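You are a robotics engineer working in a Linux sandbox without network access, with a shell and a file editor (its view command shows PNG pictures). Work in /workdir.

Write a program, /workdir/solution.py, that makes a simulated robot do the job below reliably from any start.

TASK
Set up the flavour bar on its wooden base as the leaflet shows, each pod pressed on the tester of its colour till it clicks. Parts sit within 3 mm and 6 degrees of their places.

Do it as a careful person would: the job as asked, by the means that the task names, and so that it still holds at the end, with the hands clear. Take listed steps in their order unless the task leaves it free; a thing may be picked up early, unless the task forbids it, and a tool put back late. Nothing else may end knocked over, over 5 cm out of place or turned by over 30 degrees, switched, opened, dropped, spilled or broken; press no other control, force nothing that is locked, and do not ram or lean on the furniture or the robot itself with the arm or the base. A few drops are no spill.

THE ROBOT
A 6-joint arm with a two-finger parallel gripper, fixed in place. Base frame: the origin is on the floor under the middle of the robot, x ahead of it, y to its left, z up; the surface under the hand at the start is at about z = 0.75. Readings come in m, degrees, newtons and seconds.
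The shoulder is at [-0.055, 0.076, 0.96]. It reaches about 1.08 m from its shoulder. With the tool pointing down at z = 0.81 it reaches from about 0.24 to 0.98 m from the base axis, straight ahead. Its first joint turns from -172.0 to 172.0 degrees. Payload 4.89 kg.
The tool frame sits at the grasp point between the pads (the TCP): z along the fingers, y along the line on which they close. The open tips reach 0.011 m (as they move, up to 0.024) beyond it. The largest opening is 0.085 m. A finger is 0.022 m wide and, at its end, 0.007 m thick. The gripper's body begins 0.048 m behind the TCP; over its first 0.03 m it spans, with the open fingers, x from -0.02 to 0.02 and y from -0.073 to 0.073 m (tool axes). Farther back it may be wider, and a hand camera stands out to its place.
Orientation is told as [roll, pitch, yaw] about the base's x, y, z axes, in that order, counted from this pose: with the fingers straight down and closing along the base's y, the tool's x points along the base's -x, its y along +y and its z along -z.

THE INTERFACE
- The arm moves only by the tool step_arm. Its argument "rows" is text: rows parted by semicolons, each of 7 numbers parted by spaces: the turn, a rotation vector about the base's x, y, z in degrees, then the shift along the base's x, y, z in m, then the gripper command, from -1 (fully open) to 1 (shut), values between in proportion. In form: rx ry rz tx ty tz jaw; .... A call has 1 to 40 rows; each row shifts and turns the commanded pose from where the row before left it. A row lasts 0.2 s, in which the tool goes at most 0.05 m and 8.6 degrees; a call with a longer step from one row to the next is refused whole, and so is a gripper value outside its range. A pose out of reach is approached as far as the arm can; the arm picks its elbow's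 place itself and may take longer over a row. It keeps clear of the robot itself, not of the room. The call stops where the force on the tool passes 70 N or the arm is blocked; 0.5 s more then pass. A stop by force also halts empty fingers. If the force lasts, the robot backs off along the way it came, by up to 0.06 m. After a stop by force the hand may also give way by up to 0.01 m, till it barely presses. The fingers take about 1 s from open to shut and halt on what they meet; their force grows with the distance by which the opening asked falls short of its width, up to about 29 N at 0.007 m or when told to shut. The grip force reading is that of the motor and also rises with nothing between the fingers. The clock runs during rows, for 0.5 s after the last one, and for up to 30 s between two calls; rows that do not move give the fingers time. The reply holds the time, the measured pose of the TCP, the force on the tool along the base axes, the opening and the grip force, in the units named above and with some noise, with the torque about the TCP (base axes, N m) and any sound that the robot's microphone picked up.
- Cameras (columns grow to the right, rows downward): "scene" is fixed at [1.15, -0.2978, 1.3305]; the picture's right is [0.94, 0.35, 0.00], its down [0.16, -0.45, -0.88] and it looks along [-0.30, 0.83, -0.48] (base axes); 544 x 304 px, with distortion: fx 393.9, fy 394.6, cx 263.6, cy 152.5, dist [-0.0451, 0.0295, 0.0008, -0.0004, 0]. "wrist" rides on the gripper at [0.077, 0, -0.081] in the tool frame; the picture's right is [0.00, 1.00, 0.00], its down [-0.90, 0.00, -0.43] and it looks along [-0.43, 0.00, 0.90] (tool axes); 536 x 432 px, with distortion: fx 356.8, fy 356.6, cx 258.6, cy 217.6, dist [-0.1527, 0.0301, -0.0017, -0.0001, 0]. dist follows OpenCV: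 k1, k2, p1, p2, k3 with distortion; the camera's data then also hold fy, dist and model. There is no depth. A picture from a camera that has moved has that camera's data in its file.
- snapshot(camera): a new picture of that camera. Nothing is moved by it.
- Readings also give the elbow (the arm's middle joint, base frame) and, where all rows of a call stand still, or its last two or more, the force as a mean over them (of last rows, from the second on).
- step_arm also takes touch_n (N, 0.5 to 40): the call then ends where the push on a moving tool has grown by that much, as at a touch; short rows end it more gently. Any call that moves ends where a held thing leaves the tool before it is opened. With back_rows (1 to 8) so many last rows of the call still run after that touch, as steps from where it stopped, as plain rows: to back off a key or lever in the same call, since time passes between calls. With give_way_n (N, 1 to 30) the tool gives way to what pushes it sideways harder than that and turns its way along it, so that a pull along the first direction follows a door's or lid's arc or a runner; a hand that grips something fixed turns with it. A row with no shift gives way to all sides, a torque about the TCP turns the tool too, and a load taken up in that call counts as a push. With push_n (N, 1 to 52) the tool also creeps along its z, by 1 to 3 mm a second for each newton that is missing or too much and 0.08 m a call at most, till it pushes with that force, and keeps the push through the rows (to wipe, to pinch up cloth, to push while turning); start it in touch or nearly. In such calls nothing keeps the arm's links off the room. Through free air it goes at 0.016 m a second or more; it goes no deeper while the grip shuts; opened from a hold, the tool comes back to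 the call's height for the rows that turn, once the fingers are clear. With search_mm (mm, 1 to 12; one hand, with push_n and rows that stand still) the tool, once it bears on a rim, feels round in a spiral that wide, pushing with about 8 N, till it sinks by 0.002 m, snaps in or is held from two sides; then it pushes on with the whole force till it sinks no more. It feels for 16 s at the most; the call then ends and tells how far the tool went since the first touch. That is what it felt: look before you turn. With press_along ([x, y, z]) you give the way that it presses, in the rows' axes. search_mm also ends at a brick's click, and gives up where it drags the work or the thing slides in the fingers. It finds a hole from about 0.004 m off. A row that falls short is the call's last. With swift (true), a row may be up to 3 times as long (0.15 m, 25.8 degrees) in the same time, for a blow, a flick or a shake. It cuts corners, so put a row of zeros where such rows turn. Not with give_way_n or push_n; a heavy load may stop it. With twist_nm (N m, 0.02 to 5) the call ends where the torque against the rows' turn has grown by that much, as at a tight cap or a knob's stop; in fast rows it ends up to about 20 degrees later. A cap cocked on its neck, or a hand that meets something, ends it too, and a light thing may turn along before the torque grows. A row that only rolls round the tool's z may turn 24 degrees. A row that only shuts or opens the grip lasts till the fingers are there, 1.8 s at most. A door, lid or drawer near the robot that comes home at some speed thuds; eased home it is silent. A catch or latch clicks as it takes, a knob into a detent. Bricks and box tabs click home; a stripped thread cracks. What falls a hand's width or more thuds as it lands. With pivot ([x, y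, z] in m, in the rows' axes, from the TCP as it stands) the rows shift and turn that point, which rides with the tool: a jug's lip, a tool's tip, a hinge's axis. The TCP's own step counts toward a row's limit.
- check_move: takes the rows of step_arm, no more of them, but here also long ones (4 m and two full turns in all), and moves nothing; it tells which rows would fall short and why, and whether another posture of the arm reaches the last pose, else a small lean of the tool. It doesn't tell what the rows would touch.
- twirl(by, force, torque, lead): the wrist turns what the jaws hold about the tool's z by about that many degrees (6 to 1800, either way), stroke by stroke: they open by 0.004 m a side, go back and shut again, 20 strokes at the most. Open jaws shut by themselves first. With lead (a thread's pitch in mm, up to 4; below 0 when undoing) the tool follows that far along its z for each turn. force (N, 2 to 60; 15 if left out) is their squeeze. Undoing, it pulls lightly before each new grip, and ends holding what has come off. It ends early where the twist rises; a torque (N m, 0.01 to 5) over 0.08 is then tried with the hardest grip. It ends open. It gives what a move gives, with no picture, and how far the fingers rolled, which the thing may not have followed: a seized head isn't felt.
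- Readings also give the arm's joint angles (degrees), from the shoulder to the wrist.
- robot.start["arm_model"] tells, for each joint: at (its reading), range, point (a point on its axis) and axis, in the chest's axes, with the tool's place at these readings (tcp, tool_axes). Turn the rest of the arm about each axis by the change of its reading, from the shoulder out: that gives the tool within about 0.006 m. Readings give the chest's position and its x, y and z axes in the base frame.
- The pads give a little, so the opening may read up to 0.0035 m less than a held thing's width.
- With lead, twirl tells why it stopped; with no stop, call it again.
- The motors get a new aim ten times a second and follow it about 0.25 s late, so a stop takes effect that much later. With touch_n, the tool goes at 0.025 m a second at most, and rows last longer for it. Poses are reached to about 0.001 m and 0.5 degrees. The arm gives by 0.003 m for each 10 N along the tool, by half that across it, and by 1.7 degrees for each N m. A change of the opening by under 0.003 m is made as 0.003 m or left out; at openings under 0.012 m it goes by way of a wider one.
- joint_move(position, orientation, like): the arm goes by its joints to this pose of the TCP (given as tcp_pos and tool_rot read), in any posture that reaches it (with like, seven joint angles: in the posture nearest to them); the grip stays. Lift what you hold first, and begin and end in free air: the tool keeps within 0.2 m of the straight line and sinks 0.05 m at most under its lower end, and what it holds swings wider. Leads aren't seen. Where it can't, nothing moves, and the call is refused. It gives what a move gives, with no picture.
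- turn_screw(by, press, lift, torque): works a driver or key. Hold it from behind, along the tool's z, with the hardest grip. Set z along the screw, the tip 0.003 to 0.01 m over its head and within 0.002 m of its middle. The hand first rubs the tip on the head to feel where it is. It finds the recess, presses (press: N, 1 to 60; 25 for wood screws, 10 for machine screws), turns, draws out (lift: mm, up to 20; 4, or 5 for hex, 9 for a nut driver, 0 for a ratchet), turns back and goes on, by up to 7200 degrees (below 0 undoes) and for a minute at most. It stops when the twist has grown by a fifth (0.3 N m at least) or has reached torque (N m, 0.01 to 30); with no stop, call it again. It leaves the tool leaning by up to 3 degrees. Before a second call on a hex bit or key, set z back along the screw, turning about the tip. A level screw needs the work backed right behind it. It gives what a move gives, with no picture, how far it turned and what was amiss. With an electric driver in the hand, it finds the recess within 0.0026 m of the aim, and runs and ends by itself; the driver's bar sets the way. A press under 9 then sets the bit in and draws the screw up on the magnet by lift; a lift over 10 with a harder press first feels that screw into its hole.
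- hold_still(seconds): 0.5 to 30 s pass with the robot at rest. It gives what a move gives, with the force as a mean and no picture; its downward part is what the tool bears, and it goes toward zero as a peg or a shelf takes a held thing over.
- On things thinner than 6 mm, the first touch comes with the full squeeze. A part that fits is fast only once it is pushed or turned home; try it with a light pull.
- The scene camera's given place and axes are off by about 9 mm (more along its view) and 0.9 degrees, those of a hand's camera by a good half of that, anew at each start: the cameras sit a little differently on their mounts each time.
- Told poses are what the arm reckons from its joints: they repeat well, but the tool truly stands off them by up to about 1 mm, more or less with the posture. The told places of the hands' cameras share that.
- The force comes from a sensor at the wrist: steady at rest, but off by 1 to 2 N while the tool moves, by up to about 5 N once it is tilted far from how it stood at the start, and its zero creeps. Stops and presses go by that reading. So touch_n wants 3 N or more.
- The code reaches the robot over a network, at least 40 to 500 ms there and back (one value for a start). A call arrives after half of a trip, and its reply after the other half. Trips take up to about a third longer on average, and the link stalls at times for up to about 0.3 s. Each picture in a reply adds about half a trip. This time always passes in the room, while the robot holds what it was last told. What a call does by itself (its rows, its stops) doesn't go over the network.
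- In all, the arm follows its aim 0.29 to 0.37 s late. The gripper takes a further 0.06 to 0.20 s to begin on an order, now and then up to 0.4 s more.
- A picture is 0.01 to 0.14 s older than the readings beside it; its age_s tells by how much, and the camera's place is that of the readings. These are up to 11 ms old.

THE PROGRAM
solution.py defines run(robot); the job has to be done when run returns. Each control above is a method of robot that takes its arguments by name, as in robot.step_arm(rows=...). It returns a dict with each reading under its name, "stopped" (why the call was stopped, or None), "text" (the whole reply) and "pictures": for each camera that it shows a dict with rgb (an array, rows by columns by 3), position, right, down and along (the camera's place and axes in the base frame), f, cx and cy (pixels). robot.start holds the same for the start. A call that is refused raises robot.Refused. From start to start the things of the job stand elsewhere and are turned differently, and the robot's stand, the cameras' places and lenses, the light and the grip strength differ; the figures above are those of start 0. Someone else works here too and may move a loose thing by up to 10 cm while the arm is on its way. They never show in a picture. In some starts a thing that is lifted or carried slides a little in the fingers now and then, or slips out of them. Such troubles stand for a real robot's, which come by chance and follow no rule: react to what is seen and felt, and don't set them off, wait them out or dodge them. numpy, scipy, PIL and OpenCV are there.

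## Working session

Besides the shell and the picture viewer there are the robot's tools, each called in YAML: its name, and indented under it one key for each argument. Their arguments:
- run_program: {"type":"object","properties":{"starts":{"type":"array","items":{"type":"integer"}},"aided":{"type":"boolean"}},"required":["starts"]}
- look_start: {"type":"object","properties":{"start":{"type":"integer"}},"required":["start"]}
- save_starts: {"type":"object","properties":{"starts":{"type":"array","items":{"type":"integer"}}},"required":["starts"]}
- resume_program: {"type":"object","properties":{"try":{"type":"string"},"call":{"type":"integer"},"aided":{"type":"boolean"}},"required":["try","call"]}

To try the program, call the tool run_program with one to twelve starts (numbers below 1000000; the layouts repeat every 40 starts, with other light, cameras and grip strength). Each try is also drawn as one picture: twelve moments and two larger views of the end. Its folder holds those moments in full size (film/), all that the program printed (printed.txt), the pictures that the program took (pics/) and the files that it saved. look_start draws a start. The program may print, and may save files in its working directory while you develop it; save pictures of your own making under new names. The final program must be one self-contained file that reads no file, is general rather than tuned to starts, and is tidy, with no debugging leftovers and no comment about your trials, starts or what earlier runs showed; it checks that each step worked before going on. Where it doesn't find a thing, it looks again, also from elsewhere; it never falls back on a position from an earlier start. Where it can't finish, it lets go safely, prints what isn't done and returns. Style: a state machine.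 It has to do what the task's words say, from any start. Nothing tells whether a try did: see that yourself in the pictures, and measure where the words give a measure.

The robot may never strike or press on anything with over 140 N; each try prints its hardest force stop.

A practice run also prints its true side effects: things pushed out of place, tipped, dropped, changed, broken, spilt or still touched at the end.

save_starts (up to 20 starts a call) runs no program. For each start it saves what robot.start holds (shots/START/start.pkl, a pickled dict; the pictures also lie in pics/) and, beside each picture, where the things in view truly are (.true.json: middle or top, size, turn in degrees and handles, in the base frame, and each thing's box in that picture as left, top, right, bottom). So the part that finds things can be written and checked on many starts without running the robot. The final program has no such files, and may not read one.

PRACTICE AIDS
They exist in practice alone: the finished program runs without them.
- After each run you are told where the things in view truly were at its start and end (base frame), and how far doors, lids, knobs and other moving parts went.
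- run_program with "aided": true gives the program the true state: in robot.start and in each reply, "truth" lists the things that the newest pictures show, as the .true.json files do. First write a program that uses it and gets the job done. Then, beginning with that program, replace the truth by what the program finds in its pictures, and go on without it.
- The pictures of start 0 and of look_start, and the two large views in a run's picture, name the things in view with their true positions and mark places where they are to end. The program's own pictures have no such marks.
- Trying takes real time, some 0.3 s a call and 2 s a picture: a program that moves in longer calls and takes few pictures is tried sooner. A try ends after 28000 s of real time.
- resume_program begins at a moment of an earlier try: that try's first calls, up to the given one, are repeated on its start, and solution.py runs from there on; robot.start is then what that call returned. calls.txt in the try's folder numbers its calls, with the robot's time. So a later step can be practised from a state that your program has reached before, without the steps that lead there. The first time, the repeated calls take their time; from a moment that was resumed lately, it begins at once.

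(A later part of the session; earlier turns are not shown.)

```bash
cd /workdir; python3 -c "
import json,pickle,numpy as np
for s in range(40):
    t=json.load(open(f'shots/{s}/pics/000_scene.true.json'))['things']
    d=pickle.load(open(f'shots/{s}/start.pkl','rb'))
    T={}
    for x in t: T.setdefault(x['name'],x)
    f=lambda n:('%.2f,%.2f,%d'%(T[n]['centre'][0],T[n]['centre'][1],T[n]['yaw']) if n in T else '--')
    order=lambda kind:''.join(n[0] for n in sorted([c for c in ['tobacco','menthol','vanilla','cherry'] if c+' '+kind in T],key=lambda c:T[c+' '+kind]['centre'][0]))
    print(s,len(t),'base',f('flavour bar base'),'hdr',f('header board'),'tst',f('cherry tester'),order('plate'),order('tester'),[T[c+' pod']['tilt'] if c+' pod' in T else None for c in ['tobacco','menthol','vanilla','cherry']],'tcp',np.round(d['tcp_pos'],2),d['tool_rot'], d['pictures']['wrist']['f'])
"; cat shots/0/pics/000_wrist.true.json | head -c 600
```

```text
0 16 base 0.72,0.48,30 hdr 0.96,0.37,-48 tst 0.60,0.67,-45 mctv vtcm [90, 101, 0, 90] tcp [0.24 0.51 1.03] [0.0, 0.0, 0.0] 356.8
1 16 base 0.69,0.30,-150 hdr 0.95,0.22,-45 tst 0.60,0.53,-45 mctv vtcm [93, 0, 0, 90] tcp [0.37 0.49 1.03] [0.0, 0.0, 0.1] 356.8
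2 16 base 0.61,0.45,-154 hdr 0.85,0.40,-45 tst 0.50,0.71,-45 mctv vtcm [90, 0, 0, 90] tcp [0.55 0.3  1.09] [0.1, 0.0, 0.3] 356.8
3 16 base 0.72,0.49,139 hdr 0.92,0.34,-39 tst 0.57,0.64,-45 mctv vtcm [90, 90, 0, 90] tcp [0.43 0.21 1.03] [0.0, 0.0, 0.0] 356.8
4 16 base 0.75,0.36,39 hdr 0.92,0.26,-45 tst 0.57,0.57,-45 mctv vtcm [90, 90, 0, 90] tcp [0.55 0.09 1.07] [0.0, 0.0, 0.0] 356.8
5 16 base 0.67,0.34,49 hdr 0.88,0.29,-45 tst 0.53,0.60,-45 mctv vtcm [90, 0, 0, 90] tcp [0.13 0.48 1.08] [-0.2, -0.1, -0.1] 356.8
6 16 base 0.69,0.58,-138 hdr 0.92,0.39,-49 tst 0.57,0.71,-45 mctv vtcm [90, 0, 90, 90] tcp [0.21 0.52 1.11] [0.0, 0.0, 0.0] 356.8
7 16 base 0.74,0.44,55 hdr 0.93,0.33,-47 tst 0.56,0.64,-49 mctv vtcm [0, 90, 90, 0] tcp [0.15 0.48 1.  ] [0.0, 0.0, 0.0] 356.8
8 16 base 0.72,0.56,-36 hdr 0.93,0.40,-50 tst 0.57,0.71,-45 mctv vtcm [0, 0, 90, 90] tcp [0.27 0.5  1.07] [0.0, -0.1, 0.1] 356.8
9 16 base 0.70,0.35,31 hdr 0.92,0.26,-45 tst 0.56,0.58,-33 mctv vtcm [90, 0, 90, 79] tcp [0.35 0.39 1.04] [0.0, 0.0, 0.0] 356.8
10 16 base 0.72,0.34,-76 hdr 0.99,0.26,-45 tst 0.64,0.57,-45 mctv vtcm [0, 90, 0, 90] tcp [0.57 0.01 1.09] [0.0, -0.1, 0.1] 356.8
11 16 base 0.62,0.35,48 hdr 0.85,0.26,-45 tst 0.50,0.57,-45 mctv vtcm [90, 90, 0, 0] tcp [0.63 0.03 1.02] [0.0, -0.1, 0.0] 356.8
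12 16 base 0.60,0.42,-153 hdr 0.81,0.29,-45 tst 0.46,0.60,-45 mctv vtcm [88, 90, 0, 100] tcp [0.31 0.56 1.07] [-0.1, 0.1, -0.1] 356.8
13 16 base 0.69,0.51,80 hdr 0.89,0.36,-48 tst 0.53,0.68,-46 mctv vtcm [0, 90, 90, 90] tcp [0.55 0.26 1.1 ] [0.0, -0.1, 0.0] 356.8
14 16 base 0.72,0.39,-120 hdr 0.95,0.29,-45 tst 0.60,0.60,-45 mctv vtcm [90, 0, 90, 90] tcp [ 0.56 -0.04  1.08] [0.0, 0.0, 0.0] 356.8
15 16 base 0.71,0.47,58 hdr 0.96,0.36,-49 tst 0.60,0.67,-45 mctv vtcm [0, 90, 99, 90] tcp [0.32 0.51 1.04] [0.0, 0.0, 0.0] 356.8
16 16 base 0.56,0.39,85 hdr 0.81,0.29,-45 tst 0.46,0.60,-45 mctv vtcm [90, 90, 0, 90] tcp [0.58 0.09 1.1 ] [0.0, 0.0, 0.1] 356.8
17 16 base 0.49,0.42,58 hdr 0.78,0.33,-45 tst 0.43,0.64,-47 mctv vtcm [0, 90, 0, 100] tcp [0.4  0.26 1.11] [0.1, -0.1, 0.0] 356.8
18 16 base 0.72,0.42,56 hdr 0.92,0.33,-45 tst 0.57,0.64,-45 mctv vtcm [90, 87, 0, 90] tcp [0.54 0.09 1.06] [0.0, 0.1, 0.0] 356.8
19 16 base 0.75,0.42,-146 hdr 0.95,0.29,-45 tst 0.60,0.60,-45 mctv vtcm [90, 90, 0, 0] tcp [0.41 0.18 1.06] [0.0, 0.0, 0.0] 356.8
20 16 base 0.67,0.43,41 hdr 0.92,0.33,-45 tst 0.57,0.64,-45 mctv vtcm [90, 0, 90, 90] tcp [0.17 0.61 1.08] [0.0, 0.0, 0.0] 356.8
21 16 base 0.79,0.47,130 hdr 0.99,0.32,-49 tst 0.64,0.64,-45 mctv vtcm [90, 90, 0, 90] tcp [0.61 0.13 1.  ] [-0.1, 0.0, 0.0] 356.8
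22 16 base 0.69,0.45,36 hdr 0.93,0.26,-51 tst 0.57,0.57,-45 mctv vtcm [90, 0, 0, 90] tcp [0.53 0.18 1.1 ] [0.0, 0.0, 0.0] 356.8
23 16 base 0.67,0.44,29 hdr 0.92,0.33,-45 tst 0.57,0.64,-45 mctv vtcm [90, 90, 0, 90] tcp [0.53 0.19 1.02] [0.0, 0.0, 0.0] 356.8
24 16 base 0.67,0.28,-126 hdr 0.88,0.22,-45 tst 0.53,0.53,-45 mctv vtcm [90, 0, 90, 87] tcp [0.54 0.2  1.05] [0.1, -0.1, 0.0] 356.8
25 16 base 0.78,0.48,-161 hdr 0.99,0.33,-45 tst 0.64,0.64,-45 mctv vtcm [80, 0, 0, 90] tcp [0.32 0.33 1.01] [-0.1, -0.1, -0.2] 356.8
26 16 base 0.60,0.44,53 hdr 0.85,0.33,-45 tst 0.50,0.64,-45 mctv vtcm [90, 90, 0, 92] tcp [0.41 0.4  1.02] [0.0, 0.0, 0.1] 356.8
27 16 base 0.67,0.49,-164 hdr 0.92,0.39,-46 tst 0.55,0.70,-50 mctv vtcm [90, 87, 0, 90] tcp [0.39 0.2  1.06] [0.0, -0.1, 0.1] 356.8
28 16 base 0.63,0.50,5 hdr 0.85,0.40,-45 tst 0.50,0.71,-45 mctv vtcm [98, 0, 0, 0] tcp [ 0.53 -0.02  1.  ] [-0.1, 0.0, 0.1] 356.8
29 15 base 0.72,0.43,74 hdr 0.95,0.36,-45 tst 0.60,0.67,-45 mctv vtcm [90, None, 90, 90] tcp [ 0.62 -0.03  1.03] [0.0, 0.1, 0.0] 356.8
30 16 base 0.62,0.37,75 hdr 0.89,0.29,-50 tst 0.53,0.60,-45 mctv vtcm [90, 0, 90, 90] tcp [0.37 0.42 1.02] [0.0, 0.0, 0.0] 356.8
31 16 base 0.76,0.37,-127 hdr 0.99,0.33,-45 tst 0.64,0.64,-45 mctv vtcm [90, 0, 0, 90] tcp [0.54 0.15 1.07] [0.1, 0.0, 0.0] 356.8
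32 16 base 0.65,0.49,-89 hdr 0.92,0.40,-45 tst 0.57,0.71,-45 mctv vtcm [90, 0, 90, 92] tcp [0.47 0.32 1.01] [0.0, 0.1, -0.1] 356.8
33 16 base 0.76,0.48,-132 hdr 0.92,0.40,-45 tst 0.57,0.71,-45 mctv vtcm [90, 90, 0, 90] tcp [0.05 0.46 1.  ] [0.0, 0.0, 0.0] 356.8
34 16 base 0.64,0.51,-145 hdr 0.86,0.40,-48 tst 0.50,0.71,-45 mctv vtcm [90, 0, 0, 90] tcp [0.52 0.21 1.01] [0.0, 0.0, 0.0] 356.8
35 16 base 0.70,0.29,59 hdr 0.97,0.24,-43 tst 0.60,0.53,-45 mctv vtcm [90, 90, 0, 90] tcp [0.53 0.17 1.  ] [0.0, 0.0, 0.0] 356.8
36 16 base 0.66,0.48,-140 hdr 0.95,0.36,-45 tst 0.60,0.67,-45 mctv vtcm [0, 90, 0, 90] tcp [0.58 0.06 1.1 ] [0.0, 0.0, 0.1] 356.8
37 16 base 0.66,0.47,-150 hdr 0.92,0.33,-45 tst 0.57,0.64,-45 mctv vtcm [0, 90, 0, 90] tcp [0.25 0.4  1.06] [0.0, 0.0, 0.1] 356.8
38 16 base 0.81,0.40,23 hdr 0.99,0.26,-45 tst 0.64,0.57,-45 mctv vtcm [90, 0, 90, 90] tcp [0.53 0.17 1.02] [0.0, 0.0, 0.1] 356.8
39 16 base 0.73,0.55,-49 hdr 0.92,0.40,-45 tst 0.57,0.71,-45 mctv vtcm [90, 0, 90, 90] tcp [0.26 0.4  1.07] [0.0, 0.0, 0.0] 356.8
{"time_s": 0.0, "things": [{"name": "flavour bar base", "centre": [0.723, 0.481, 0.764], "size": [0.23, 0.11, 0.024], "yaw": 30.0, "tilt": 1, "foot_top_z": [0.75, 0.778], "box": [170, 374, 302, 463]}, {"name": "tobacco plate", "centre": [0.897, 0.281, 0.78], "size": [0.04, 0.004, 0.044], "yaw": -48.0, "tilt": 0, "foot_top_z": [0.758, 0.802]}, {"name": "tobacco tester", "centre": [0.57, 0.706, 0.796], "size": [0.024, 0.013, 0.078], "yaw": -45.0, "tilt": 0, "foot_top_z": [0.757, 0.835], "box": [382, 370, 408, 416]}, {"name": "menthol plate", "centre": [0.836, 0.349, 0.78], "size": [0.04, 0.004, 
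```

```bash
cd /workdir; mkdir -p dev; cat > dev/common.py <<'EOF'
import numpy as np, pickle
from scipy.spatial.transform import Rotation as Rot
R0=np.diag([-1.,1.,-1.])
def rz(d): return Rot.from_euler('z',d,degrees=True).as_matrix()
def ry(d): return Rot.from_euler('y',d,degrees=True).as_matrix()
def rx(d): return Rot.from_euler('x',d,degrees=True).as_matrix()
def toolR(rpy): return Rot.from_euler('xyz',rpy,degrees=True).as_matrix()@R0
class Arm:
    def __init__(s,robot):
        s.r=robot; s.last=robot.start; s.p=np.array(s.last['tcp_pos'],float); s.R=toolR(s.last['tool_rot']); s.jaw=-1.; s.n=0
    def rows(s,p,R,step=0.045,turn=8.,jaw=None):
        if jaw is not None: s.jaw=jaw
        d=np.array(p)-s.p; rv=Rot.from_matrix(R@s.R.T).as_rotvec(degrees=True)
        n=int(max(1,np.ceil(np.linalg.norm(d)/step),np.ceil(np.linalg.norm(rv)/turn)))
        return [list(rv/n)+list(d/n)+[s.jaw]]*n
    def go(s,p,R=None,step=0.045,turn=8.,jaw=None,**kw):
        R=s.R if R is None else R
        rows=s.rows(p,R,step,turn,jaw)
        while rows:
            s.last=s.r.step_arm(rows=';'.join(' '.join('%.6f'%v for v in r) for r in rows[:40]),**kw); rows=rows[40:]
            if s.last['stopped']: break
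        s.p=np.array(p,float); s.R=R
        if s.last['stopped']:
            print('STOP',s.last['stopped']); s.p=np.array(s.last['tcp_pos']); s.R=toolR(s.last['tool_rot'])
        return s.last
    def snap(s,name,cam='wrist'):
        r=s.r.snapshot(camera=cam)
        pickle.dump(r,open(name+'.pkl','wb'))
        return r
CAM_P=np.array([0.077,0,-0.081]); CAM_A=np.array([-0.43,0,0.903])
def view_pose(target,dist,yaw,pitch):
    """pitch: tool pitch; 25.5 makes the camera look straight down"""
    R=rz(yaw)@ry(pitch)@R0
    c=np.array(target)-R@CAM_A*dist
    return c-R@CAM_P,R
EOF
cat dev/common.py > solution.py; cat >> solution.py <<'EOF'
def run(robot):
    a=Arm(robot)
    T={t['name']:t for t in robot.start['truth']}
    c=lambda n:np.array(T[n]['centre'])
    p,R=view_pose([0.68,0.48,0.76],0.50,45,15); r=a.go(p,R); print(r.keys(),r['pictures'].keys() if r.get('pictures') else None); print(r['text']); r=a.snap('over'); print(r.keys(), r['text'])
    p,R=view_pose(c('flavour bar base'),0.27,120,25.5); r=a.go(p,R); a.snap('base_top');print(p,r['tcp_pos'],r['tool_rot'])
    p,R=view_pose(c('flavour bar base'),0.22,120,0); r=a.go(p,R); a.snap('base_obl');print(p,r['tcp_pos'],r['tool_rot'])
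    p,R=view_pose(c('cherry tester'),0.3,45,0); r=a.go(p,R)
    p,R=view_pose((c('cherry tester')+c('vanilla pod'))/2,0.20,45,0); r=a.go(p,R); a.snap('rackA_obl');print(p,r['tcp_pos'],r['tool_rot'])
    p,R=view_pose((c('cherry tester')+c('vanilla pod'))/2,0.20,45,25.5); r=a.go(p,R); a.snap('rackA_top');print(p,r['tcp_pos'],r['tool_rot'])
    p,R=view_pose((c('cherry tester')+c('vanilla pod'))/2,0.22,45,-35); r=a.go(p,R); a.snap('rackA_side');print(p,r['tcp_pos'],r['tool_rot'])
    p,R=view_pose((c('tobacco pod')+c('menthol pod'))/2,0.26,45,0); r=a.go(p,R)
    p,R=view_pose((c('tobacco pod')+c('menthol pod'))/2,0.16,45,0); r=a.go(p,R); a.snap('pods');print(p,r['tcp_pos'],r['tool_rot'])
    p,R=view_pose([0.68,0.48,0.76],0.45,45,0); r=a.go(p,R)
    b=(c('header board')+c('cherry plate'))/2
    p,R=view_pose(b,0.34,45,0); r=a.go(p,R); a.snap('rackB_obl');print(p,r['tcp_pos'],r['tool_rot'])
    p,R=view_pose(b,0.30,45,-35); r=a.go(p,R); a.snap('rackB_side');print(p,r['tcp_pos'],r['tool_rot'])
    p,R=view_pose(b,0.34,45,0); r=a.go(p,R)
    p,R=view_pose(b,0.34,-10,15); r=a.go(p,R); a.snap('rackB_top');print(p,r['tcp_pos'],r['tool_rot'])
    R=rz(35)@ry(-35)@R0
    r=a.go([0.75,0.5,1.05],R); a.snap('leaf1');print(r['tcp_pos'],r['tool_rot'])
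    r=a.go([0.92,0.56,0.98],R); a.snap('leaf2');print(r['tcp_pos'],r['tool_rot'])
EOF
```

```text
(no output)
```

run_program:
  starts: [0]
  aided: true

```text
start 0: the program ran to its end; ended at 34 s after 28 calls; force stops 0; side effects: none; picture: runs/004_start0/film.png
truly, at the start (base frame, m): flavour bar base middle [0.723, 0.481, 0.764], turned 30.0 degrees; tobacco plate middle [0.897, 0.281, 0.78], turned -48.0 degrees; tobacco tester middle [0.57, 0.706, 0.796], turned -45.0 degrees; menthol plate middle [0.836, 0.349, 0.78], turned -48.0 degrees; menthol tester middle [0.635, 0.641, 0.796], turned -45.0 degrees; vanilla plate middle [0.928, 0.247, 0.78], turned -48.0 degrees; vanilla tester middle [0.537, 0.738, 0.796], turned -45.0 degrees; cherry plate middle [0.866, 0.315, 0.78], turned -48.0 degrees; cherry tester middle [0.602, 0.673, 0.796], turned -45.0 degrees; grooved post middle [0.89, 0.366, 0.834], turned -48.0 degrees; grooved post middle [0.95, 0.299, 0.834], turned -48.0 degrees; header board middle [0.963, 0.372, 0.788], turned -48.0 degrees; tobacco pod middle [0.639, 0.577, 0.759], turned 42.0 degrees; menthol pod middle [0.587, 0.539, 0.758], turned -79.0 degrees; vanilla pod middle [0.523, 0.658, 0.781], turned -45.0 degrees; cherry pod middle [0.647, 0.703, 0.759], turned -39.0 degrees
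truly, at the end (base frame, m): flavour bar base middle [0.723, 0.481, 0.764], turned 30.0 degrees; tobacco plate middle [0.897, 0.281, 0.78], turned -48.0 degrees; tobacco tester middle [0.57, 0.706, 0.796], turned -45.0 degrees; menthol plate middle [0.836, 0.349, 0.78], turned -48.0 degrees; menthol tester middle [0.635, 0.641, 0.796], turned -45.0 degrees; vanilla plate middle [0.928, 0.247, 0.78], turned -48.0 degrees; vanilla tester middle [0.537, 0.738, 0.796], turned -45.0 degrees; cherry plate middle [0.866, 0.315, 0.78], turned -48.0 degrees; cherry tester middle [0.602, 0.673, 0.796], turned -45.0 degrees; grooved post middle [0.89, 0.366, 0.834], turned -48.0 degrees; grooved post middle [0.95, 0.299, 0.834], turned -48.0 degrees; header board middle [0.963, 0.372, 0.788], turned -48.0 degrees; tobacco pod middle [0.639, 0.577, 0.759], turned 42.0 degrees; menthol pod middle [0.587, 0.539, 0.758], turned -79.0 degrees; vanilla pod middle [0.523, 0.658, 0.781], turned -45.0 degrees; cherry pod middle [0.647, 0.703, 0.759], turned -39.0 degrees
dict_keys(['stopped', 'text', 'clock', 'tcp_pos', 'tool_rot', 'contact_force', 'ft_torque', 'gripper_width', 'gripper_force', 'joint angles', 'elbow', 'out of reach, approached as far as the arm can', "joints allow a turn about the tool's z of", 'chest position', 'chest axes', 'truth', 'pictures']) None
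clock: 2.8
tcp_pos: [0.6353, 0.4558, 1.1476]
tool_rot: [-0.4, 14.0, 42.7]
contact_force: [0.4, -0.9, -0.3]
ft_torque: [0.11, 0.07, -0.01]
gripper_width: 0.0851
gripper_force: 0.0
joint angles: [29.1, 54.4, 0.0, 5.1, 46.0, 93.7, -13.2]
elbow: [0.359, 0.1738, 1.2069]
out of reach, approached as far as the arm can: row 10 (row 10: joint 3 at its end (1 is at the shoulder); short by 0.02 m and 2.0 degrees)
joints allow a turn about the tool's z of: [180.0, -160.0]
chest position: [-0.0001, 0.0, 0.9601]
chest axes: [[1.0, -0.0001, 0.0], [0.0001, 1.0, 0.0], [0.0, 0.0, 1.0]]
dict_keys(['stopped', 'text', 'taken', 'truth', 'pictures']) taken
[0.70559979 0.51113805 0.92778289] [0.6864, 0.5141, 0.9216] [-0.5, 24.9, 117.9]
[0.7318     0.46575795 0.88166   ] [0.7128, 0.4684, 0.8757] [0.3, -0.9, 118.0]
[0.55613604 0.65913604 0.8881    ] [0.5366, 0.6615, 0.8819] [0.3, -0.9, 43.0]
[0.58707595 0.69007595 0.88227209] [0.5558, 0.6809, 0.8778] [-0.3, 15.0, 42.9]
[0.50458507 0.60758507 0.87478648] [0.473, 0.5976, 0.871] [2.4, -45.5, 42.1]
[0.61879828 0.56379828 0.82198   ] [0.5875, 0.5546, 0.8182] [0.5, -10.4, 43.1]
[0.86556821 0.29456821 1.01002   ] [0.835, 0.2855, 1.0056] [0.6, -10.3, 43.1]
[0.80736054 0.23636054 0.909731  ] [0.7771, 0.2272, 0.9054] [2.2, -45.5, 42.0]
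[0.90628297 0.34494888 1.02022883] [0.8661, 0.3248, 1.0131] [1.5, 1.2, 0.3]
[0.7092, 0.4799, 1.0438] [-10.5, -47.7, 50.2]
[0.8792, 0.5389, 0.9735] [-10.3, -47.5, 50.1]
```

```bash
cd /workdir; ls runs/004_start0 runs/004_start0/*/; cat runs/004_start0/calls.txt | cut -c1-200 | head -12; python3 -c "
import cv2,glob,numpy as np
fs=sorted(glob.glob('runs/004_start0/pics/*wrist.png')); print(fs)
ims=[cv2.imread(f) for f in fs][-11:]
ims+=[np.zeros_like(ims[0])]*(12-len(ims))
cv2.imwrite('v/a.png',np.vstack([np.hstack(ims[i*3:i*3+3]) for i in range(4)]))
"
```

```text
runs/004_start0:
base_obl.pkl
base_top.pkl
calls.txt
film
film.png
leaf1.pkl
leaf2.pkl
over.pkl
pics
pods.pkl
printed.txt
rackA_obl.pkl
rackA_side.pkl
rackA_top.pkl
rackB_obl.pkl
rackB_side.pkl
rackB_top.pkl
solution.py

runs/004_start0/film/:
00_0s.png
01_6s.png
02_6s.png
03_12s.png
04_12s.png
05_18s.png
06_18s.png
07_23s.png
08_23s.png
09_29s.png
10_29s.png
11_34s.png

runs/004_start0/pics/:
000_scene.json
000_scene.png
000_wrist.json
000_wrist.png
002_wrist.json
002_wrist.png
005_wrist.json
005_wrist.png
007_wrist.json
007_wrist.png
011_wrist.json
011_wrist.png
013_wrist.json
013_wrist.png
015_wrist.json
015_wrist.png
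019_wrist.json
019_wrist.png
023_wrist.json
023_wrist.png
025_wrist.json
025_wrist.png
029_wrist.json
029_wrist.png
031_wrist.json
031_wrist.png
033_wrist.json
033_wrist.png
1 2.8 s step_arm
2 2.9 s snapshot
3 5.7 s step_arm
4 5.7 s snapshot
5 7.5 s step_arm
6 7.6 s snapshot
7 10.3 s step_arm
8 11.7 s step_arm
9 11.8 s snapshot
10 13.2 s step_arm
11 13.3 s snapshot
12 15.8 s step_arm
['runs/004_start0/pics/000_wrist.png', 'runs/004_start0/pics/002_wrist.png', 'runs/004_start0/pics/005_wrist.png', 'runs/004_start0/pics/007_wrist.png', 'runs/004_start0/pics/011_wrist.png', 'runs/004_start0/pics/013_wrist.png', 'runs/004_start0/pics/015_wrist.png', 'runs/004_start0/pics/019_wrist.png', 'runs/004_start0/pics/023_wrist.png', 'runs/004_start0/pics/025_wrist.png', 'runs/004_start0/pics/029_wrist.png', 'runs/004_start0/pics/031_wrist.png', 'runs/004_start0/pics/033_wrist.png']
```

View /workdir/v/a.png

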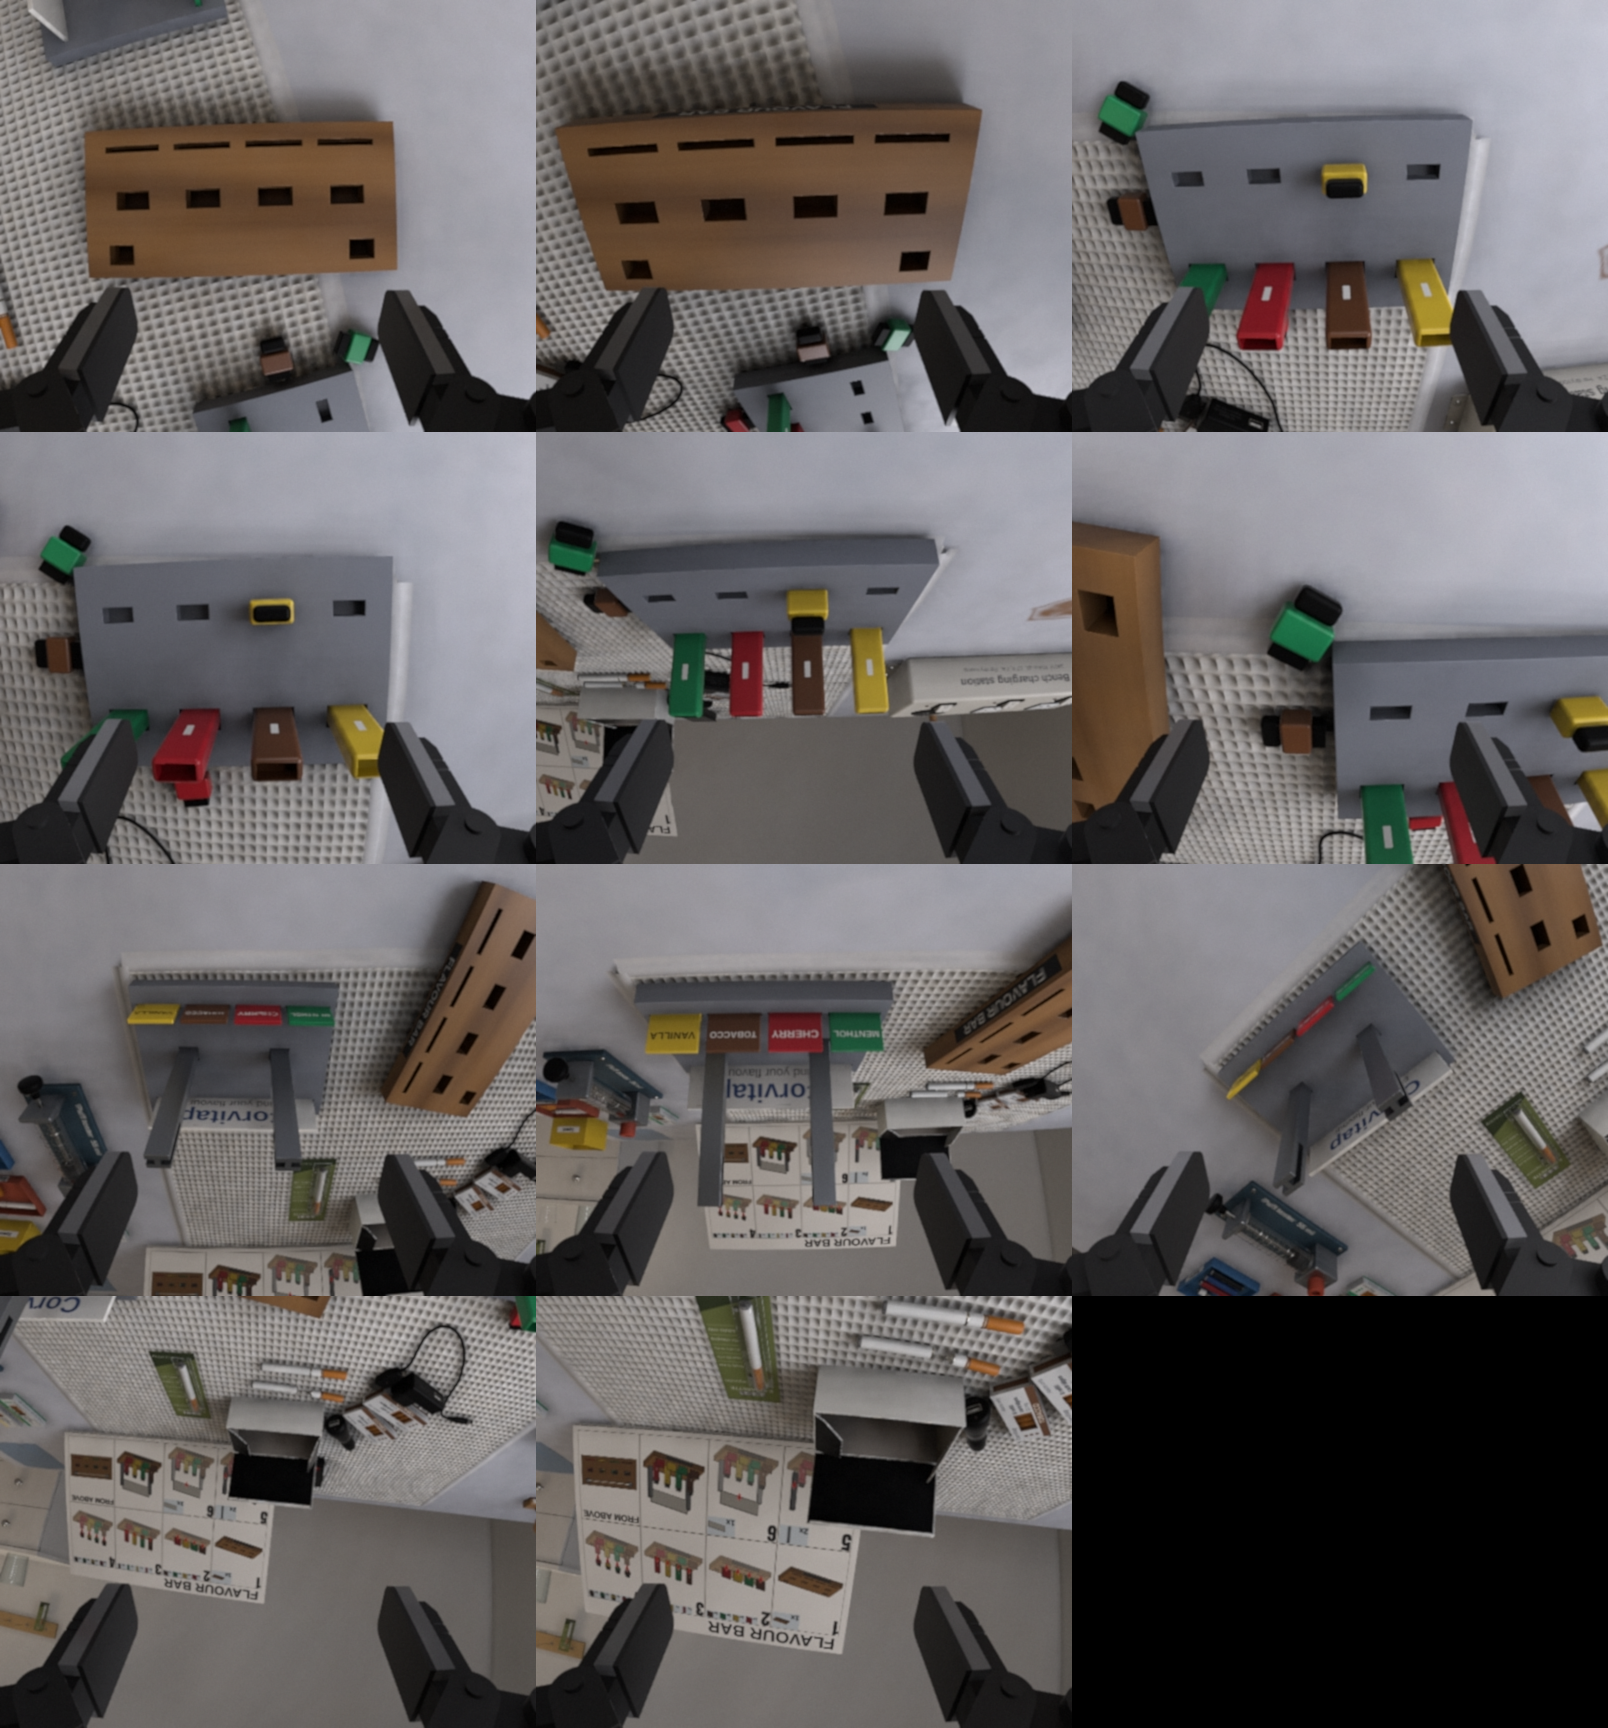

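```bash
cd /workdir; python3 -c "
import cv2,glob,numpy as np
im=cv2.imread('runs/004_start0/pics/033_wrist.png')[120:370,20:340]
cv2.imwrite('v/a.png',cv2.resize(im[::-1,::-1],None,fx=4,fy=4,interpolation=cv2.INTER_CUBIC))
"

```

```text
(no output)
```

View /workdir/v/a.png

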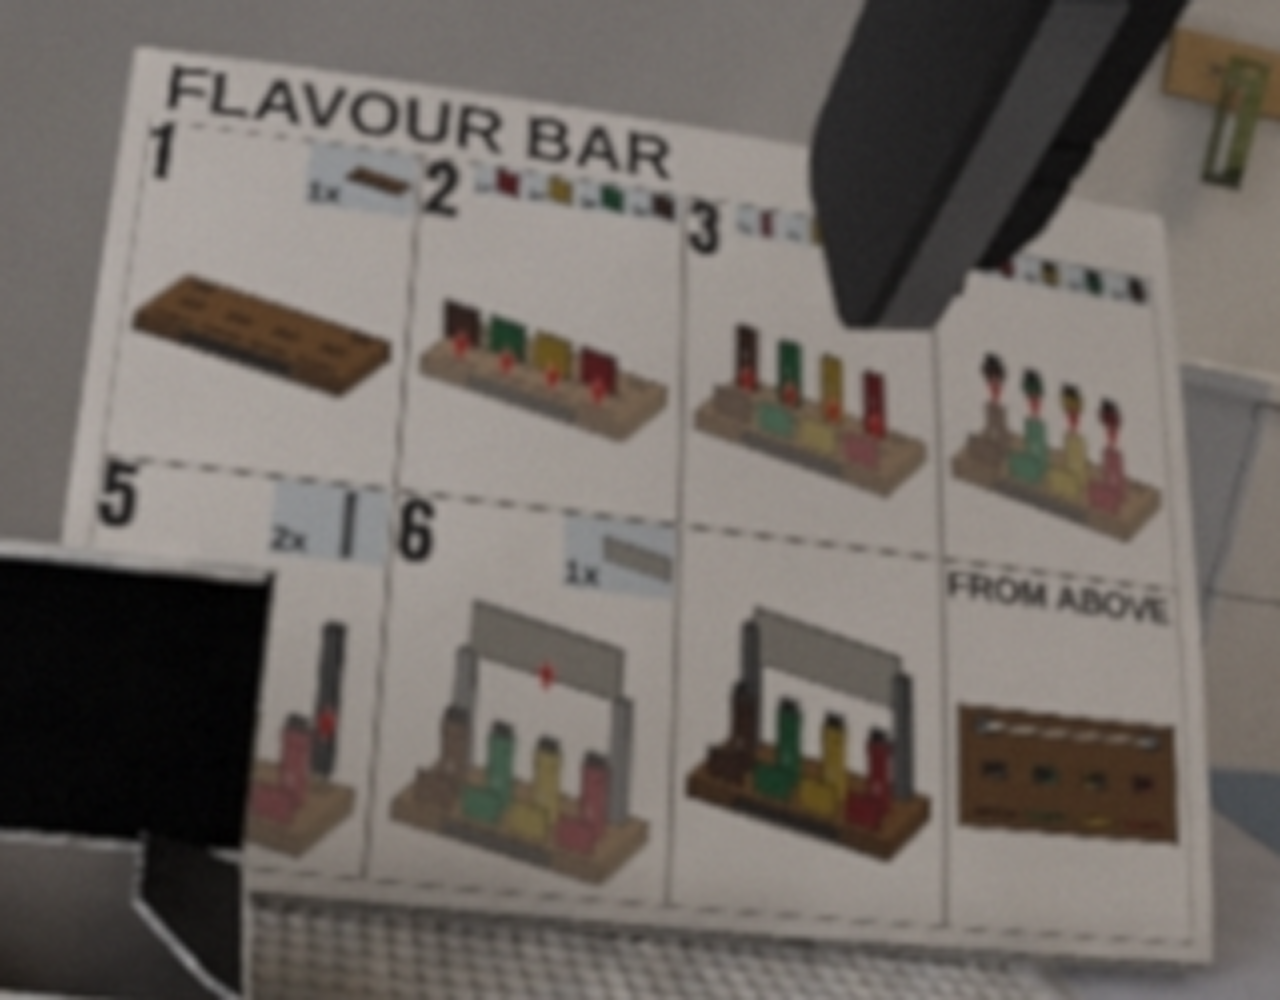

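View /workdir/runs/004_start0/film.png

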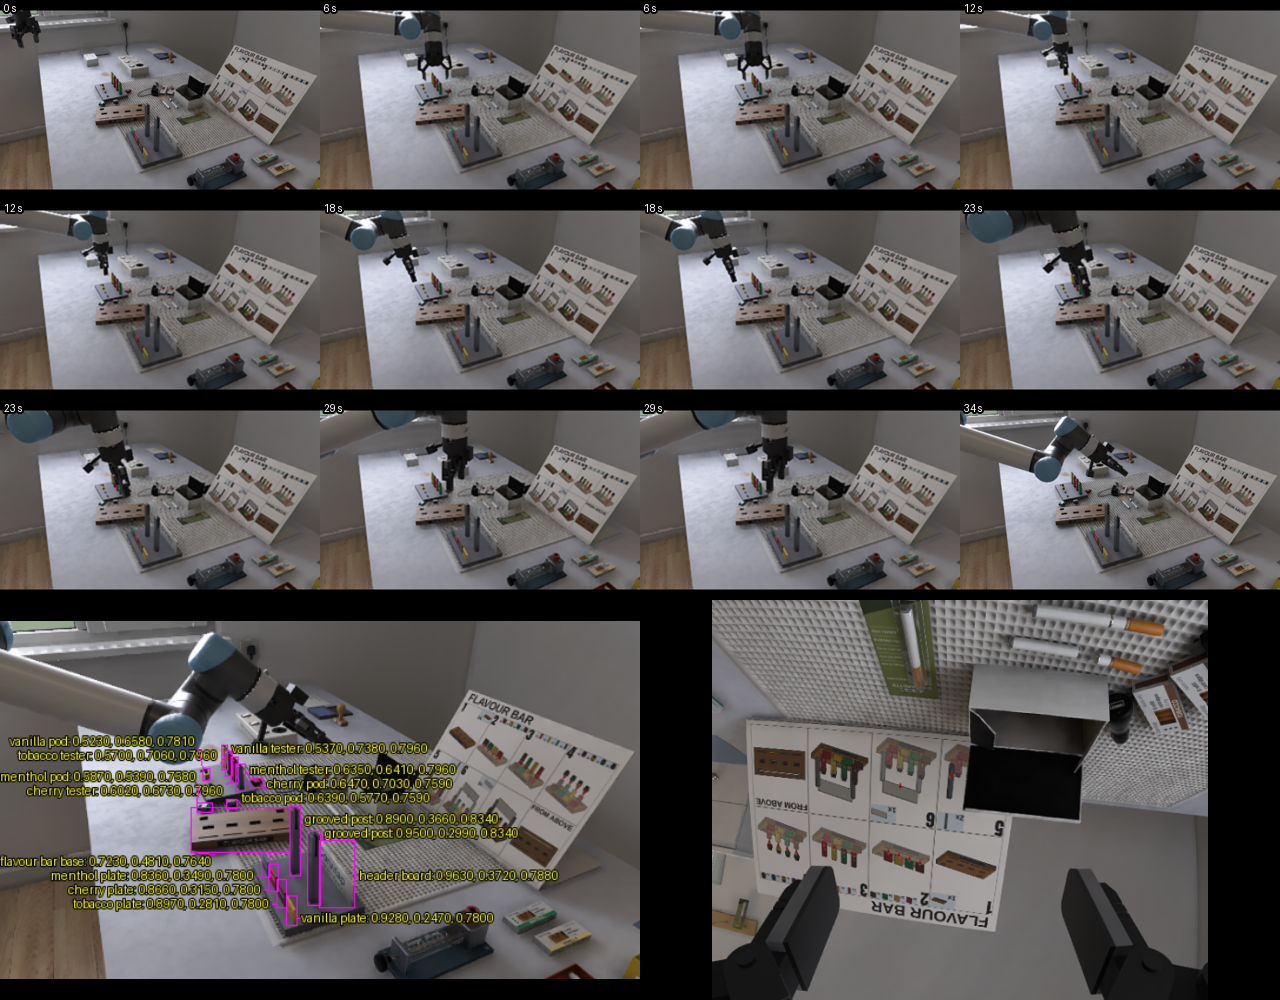

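```bash
cd /workdir; cat > dev/cam.py <<'EOF'
import numpy as np, cv2, json, pickle
class Cam:
    def __init__(s,d):
        s.p=np.array(d['position'],float); s.R=np.array([d['right'],d['down'],d['along']],float)
        u,_,vt=np.linalg.svd(s.R); s.R=u@vt
        s.K=np.array([[d['f'],0,d['cx']],[0,d['fy'],d['cy']],[0,0,1.]]); s.d=np.array(d['dist'],float); s.rgb=d.get('rgb')
    def proj(s,P):
        P=np.asarray(P,float); q=(P-s.p)@s.R.T; x=q[...,0]/q[...,2]; y=q[...,1]/q[...,2]
        r2=x*x+y*y; k1,k2,p1,p2,k3=s.d; f=1+r2*(k1+r2*(k2+r2*k3))
        return np.stack([s.K[0,0]*(x*f+2*p1*x*y+p2*(r2+2*x*x))+s.K[0,2], s.K[1,1]*(y*f+p1*(r2+2*y*y)+2*p2*x*y)+s.K[1,2]],-1)
    def ray(s,uv):
        n=cv2.undistortPointsIter(np.asarray(uv,float).reshape(-1,1,2),s.K,s.d,None,None,(3,30,1e-9)).reshape(-1,2)
        r=np.c_[n,np.ones(len(n))]@s.R; return r/np.linalg.norm(r,axis=1)[:,None]
    def onz(s,uv,z):
        r=s.ray(uv); return s.p+r*((z-s.p[2])/r[:,2])[:,None]
    def rect(s,o,ax,ay,w,h,res):
        gx,gy=np.meshgrid((np.arange(int(w/res))+.5)*res-w/2,(np.arange(int(h/res))+.5)*res-h/2)
        uv=s.proj(np.array(o)+gx[...,None]*np.array(ax)+gy[...,None]*np.array(ay)).astype(np.float32)
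        return cv2.remap(s.rgb,uv[...,0],uv[...,1],cv2.INTER_CUBIC)
def tri(cams,uvs):
    A=np.zeros((3,3));b=np.zeros(3)
    for c,uv in zip(cams,uvs):
        r=c.ray(uv)[0];M=np.eye(3)-np.outer(r,r);A+=M;b+=M@c.p
    return np.linalg.solve(A,b)
def load(f,cam='wrist'): return Cam(pickle.load(open(f,'rb'))['pictures'][cam])
EOF
python3 -c "
import sys;sys.path.insert(0,'dev')
from cam import *
s=load('shots/0/start.pkl','scene'); w=load('runs/004_start0/leaf2.pkl')
def wp(x,y): return (340-1-(x/4),370-1-(y/4))
TL=tri([s,w],[(1197/3,176/3),wp(136,48)]);TR=tri([s,w],[(1617/3,333/3),wp(1163,214)]);BR=tri([s,w],[(1377/3,686/3),wp(1212,962)])
print(TL,TR,BR)
ax=(TR-TL);W=np.linalg.norm(ax);ax/=W;ay=BR-TR;H=np.linalg.norm(ay);ay/=H;print(W,H)
o=(TL+BR)/2
ims=[]
for k in range(40):
    c=load(f'shots/{k}/start.pkl','scene')
    T={t['name']:t for t in json.load(open(f'shots/{k}/pics/000_scene.true.json'))['things']}
    d=np.array(T['cherry tester']['centre'])-[0.602,0.673,0.796]
    im=c.rect(o+d,ax,ay,0.45,0.33,0.0015).copy(); cv2.putText(im,str(k),(5,20),0,0.7,(255,0,0),2); ims.append(im)
cv2.imwrite('v/a.png',np.vstack([np.hstack(ims[i*5:i*5+5]) for i in range(8)])[...,::-1])
"

```

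```text
[1.13424081 0.87700494 1.02290709] [1.42757725 0.59435323 1.01793181] [1.32167131 0.49138002 0.76528812]
0.40738558172868955 0.2926574526204447
```

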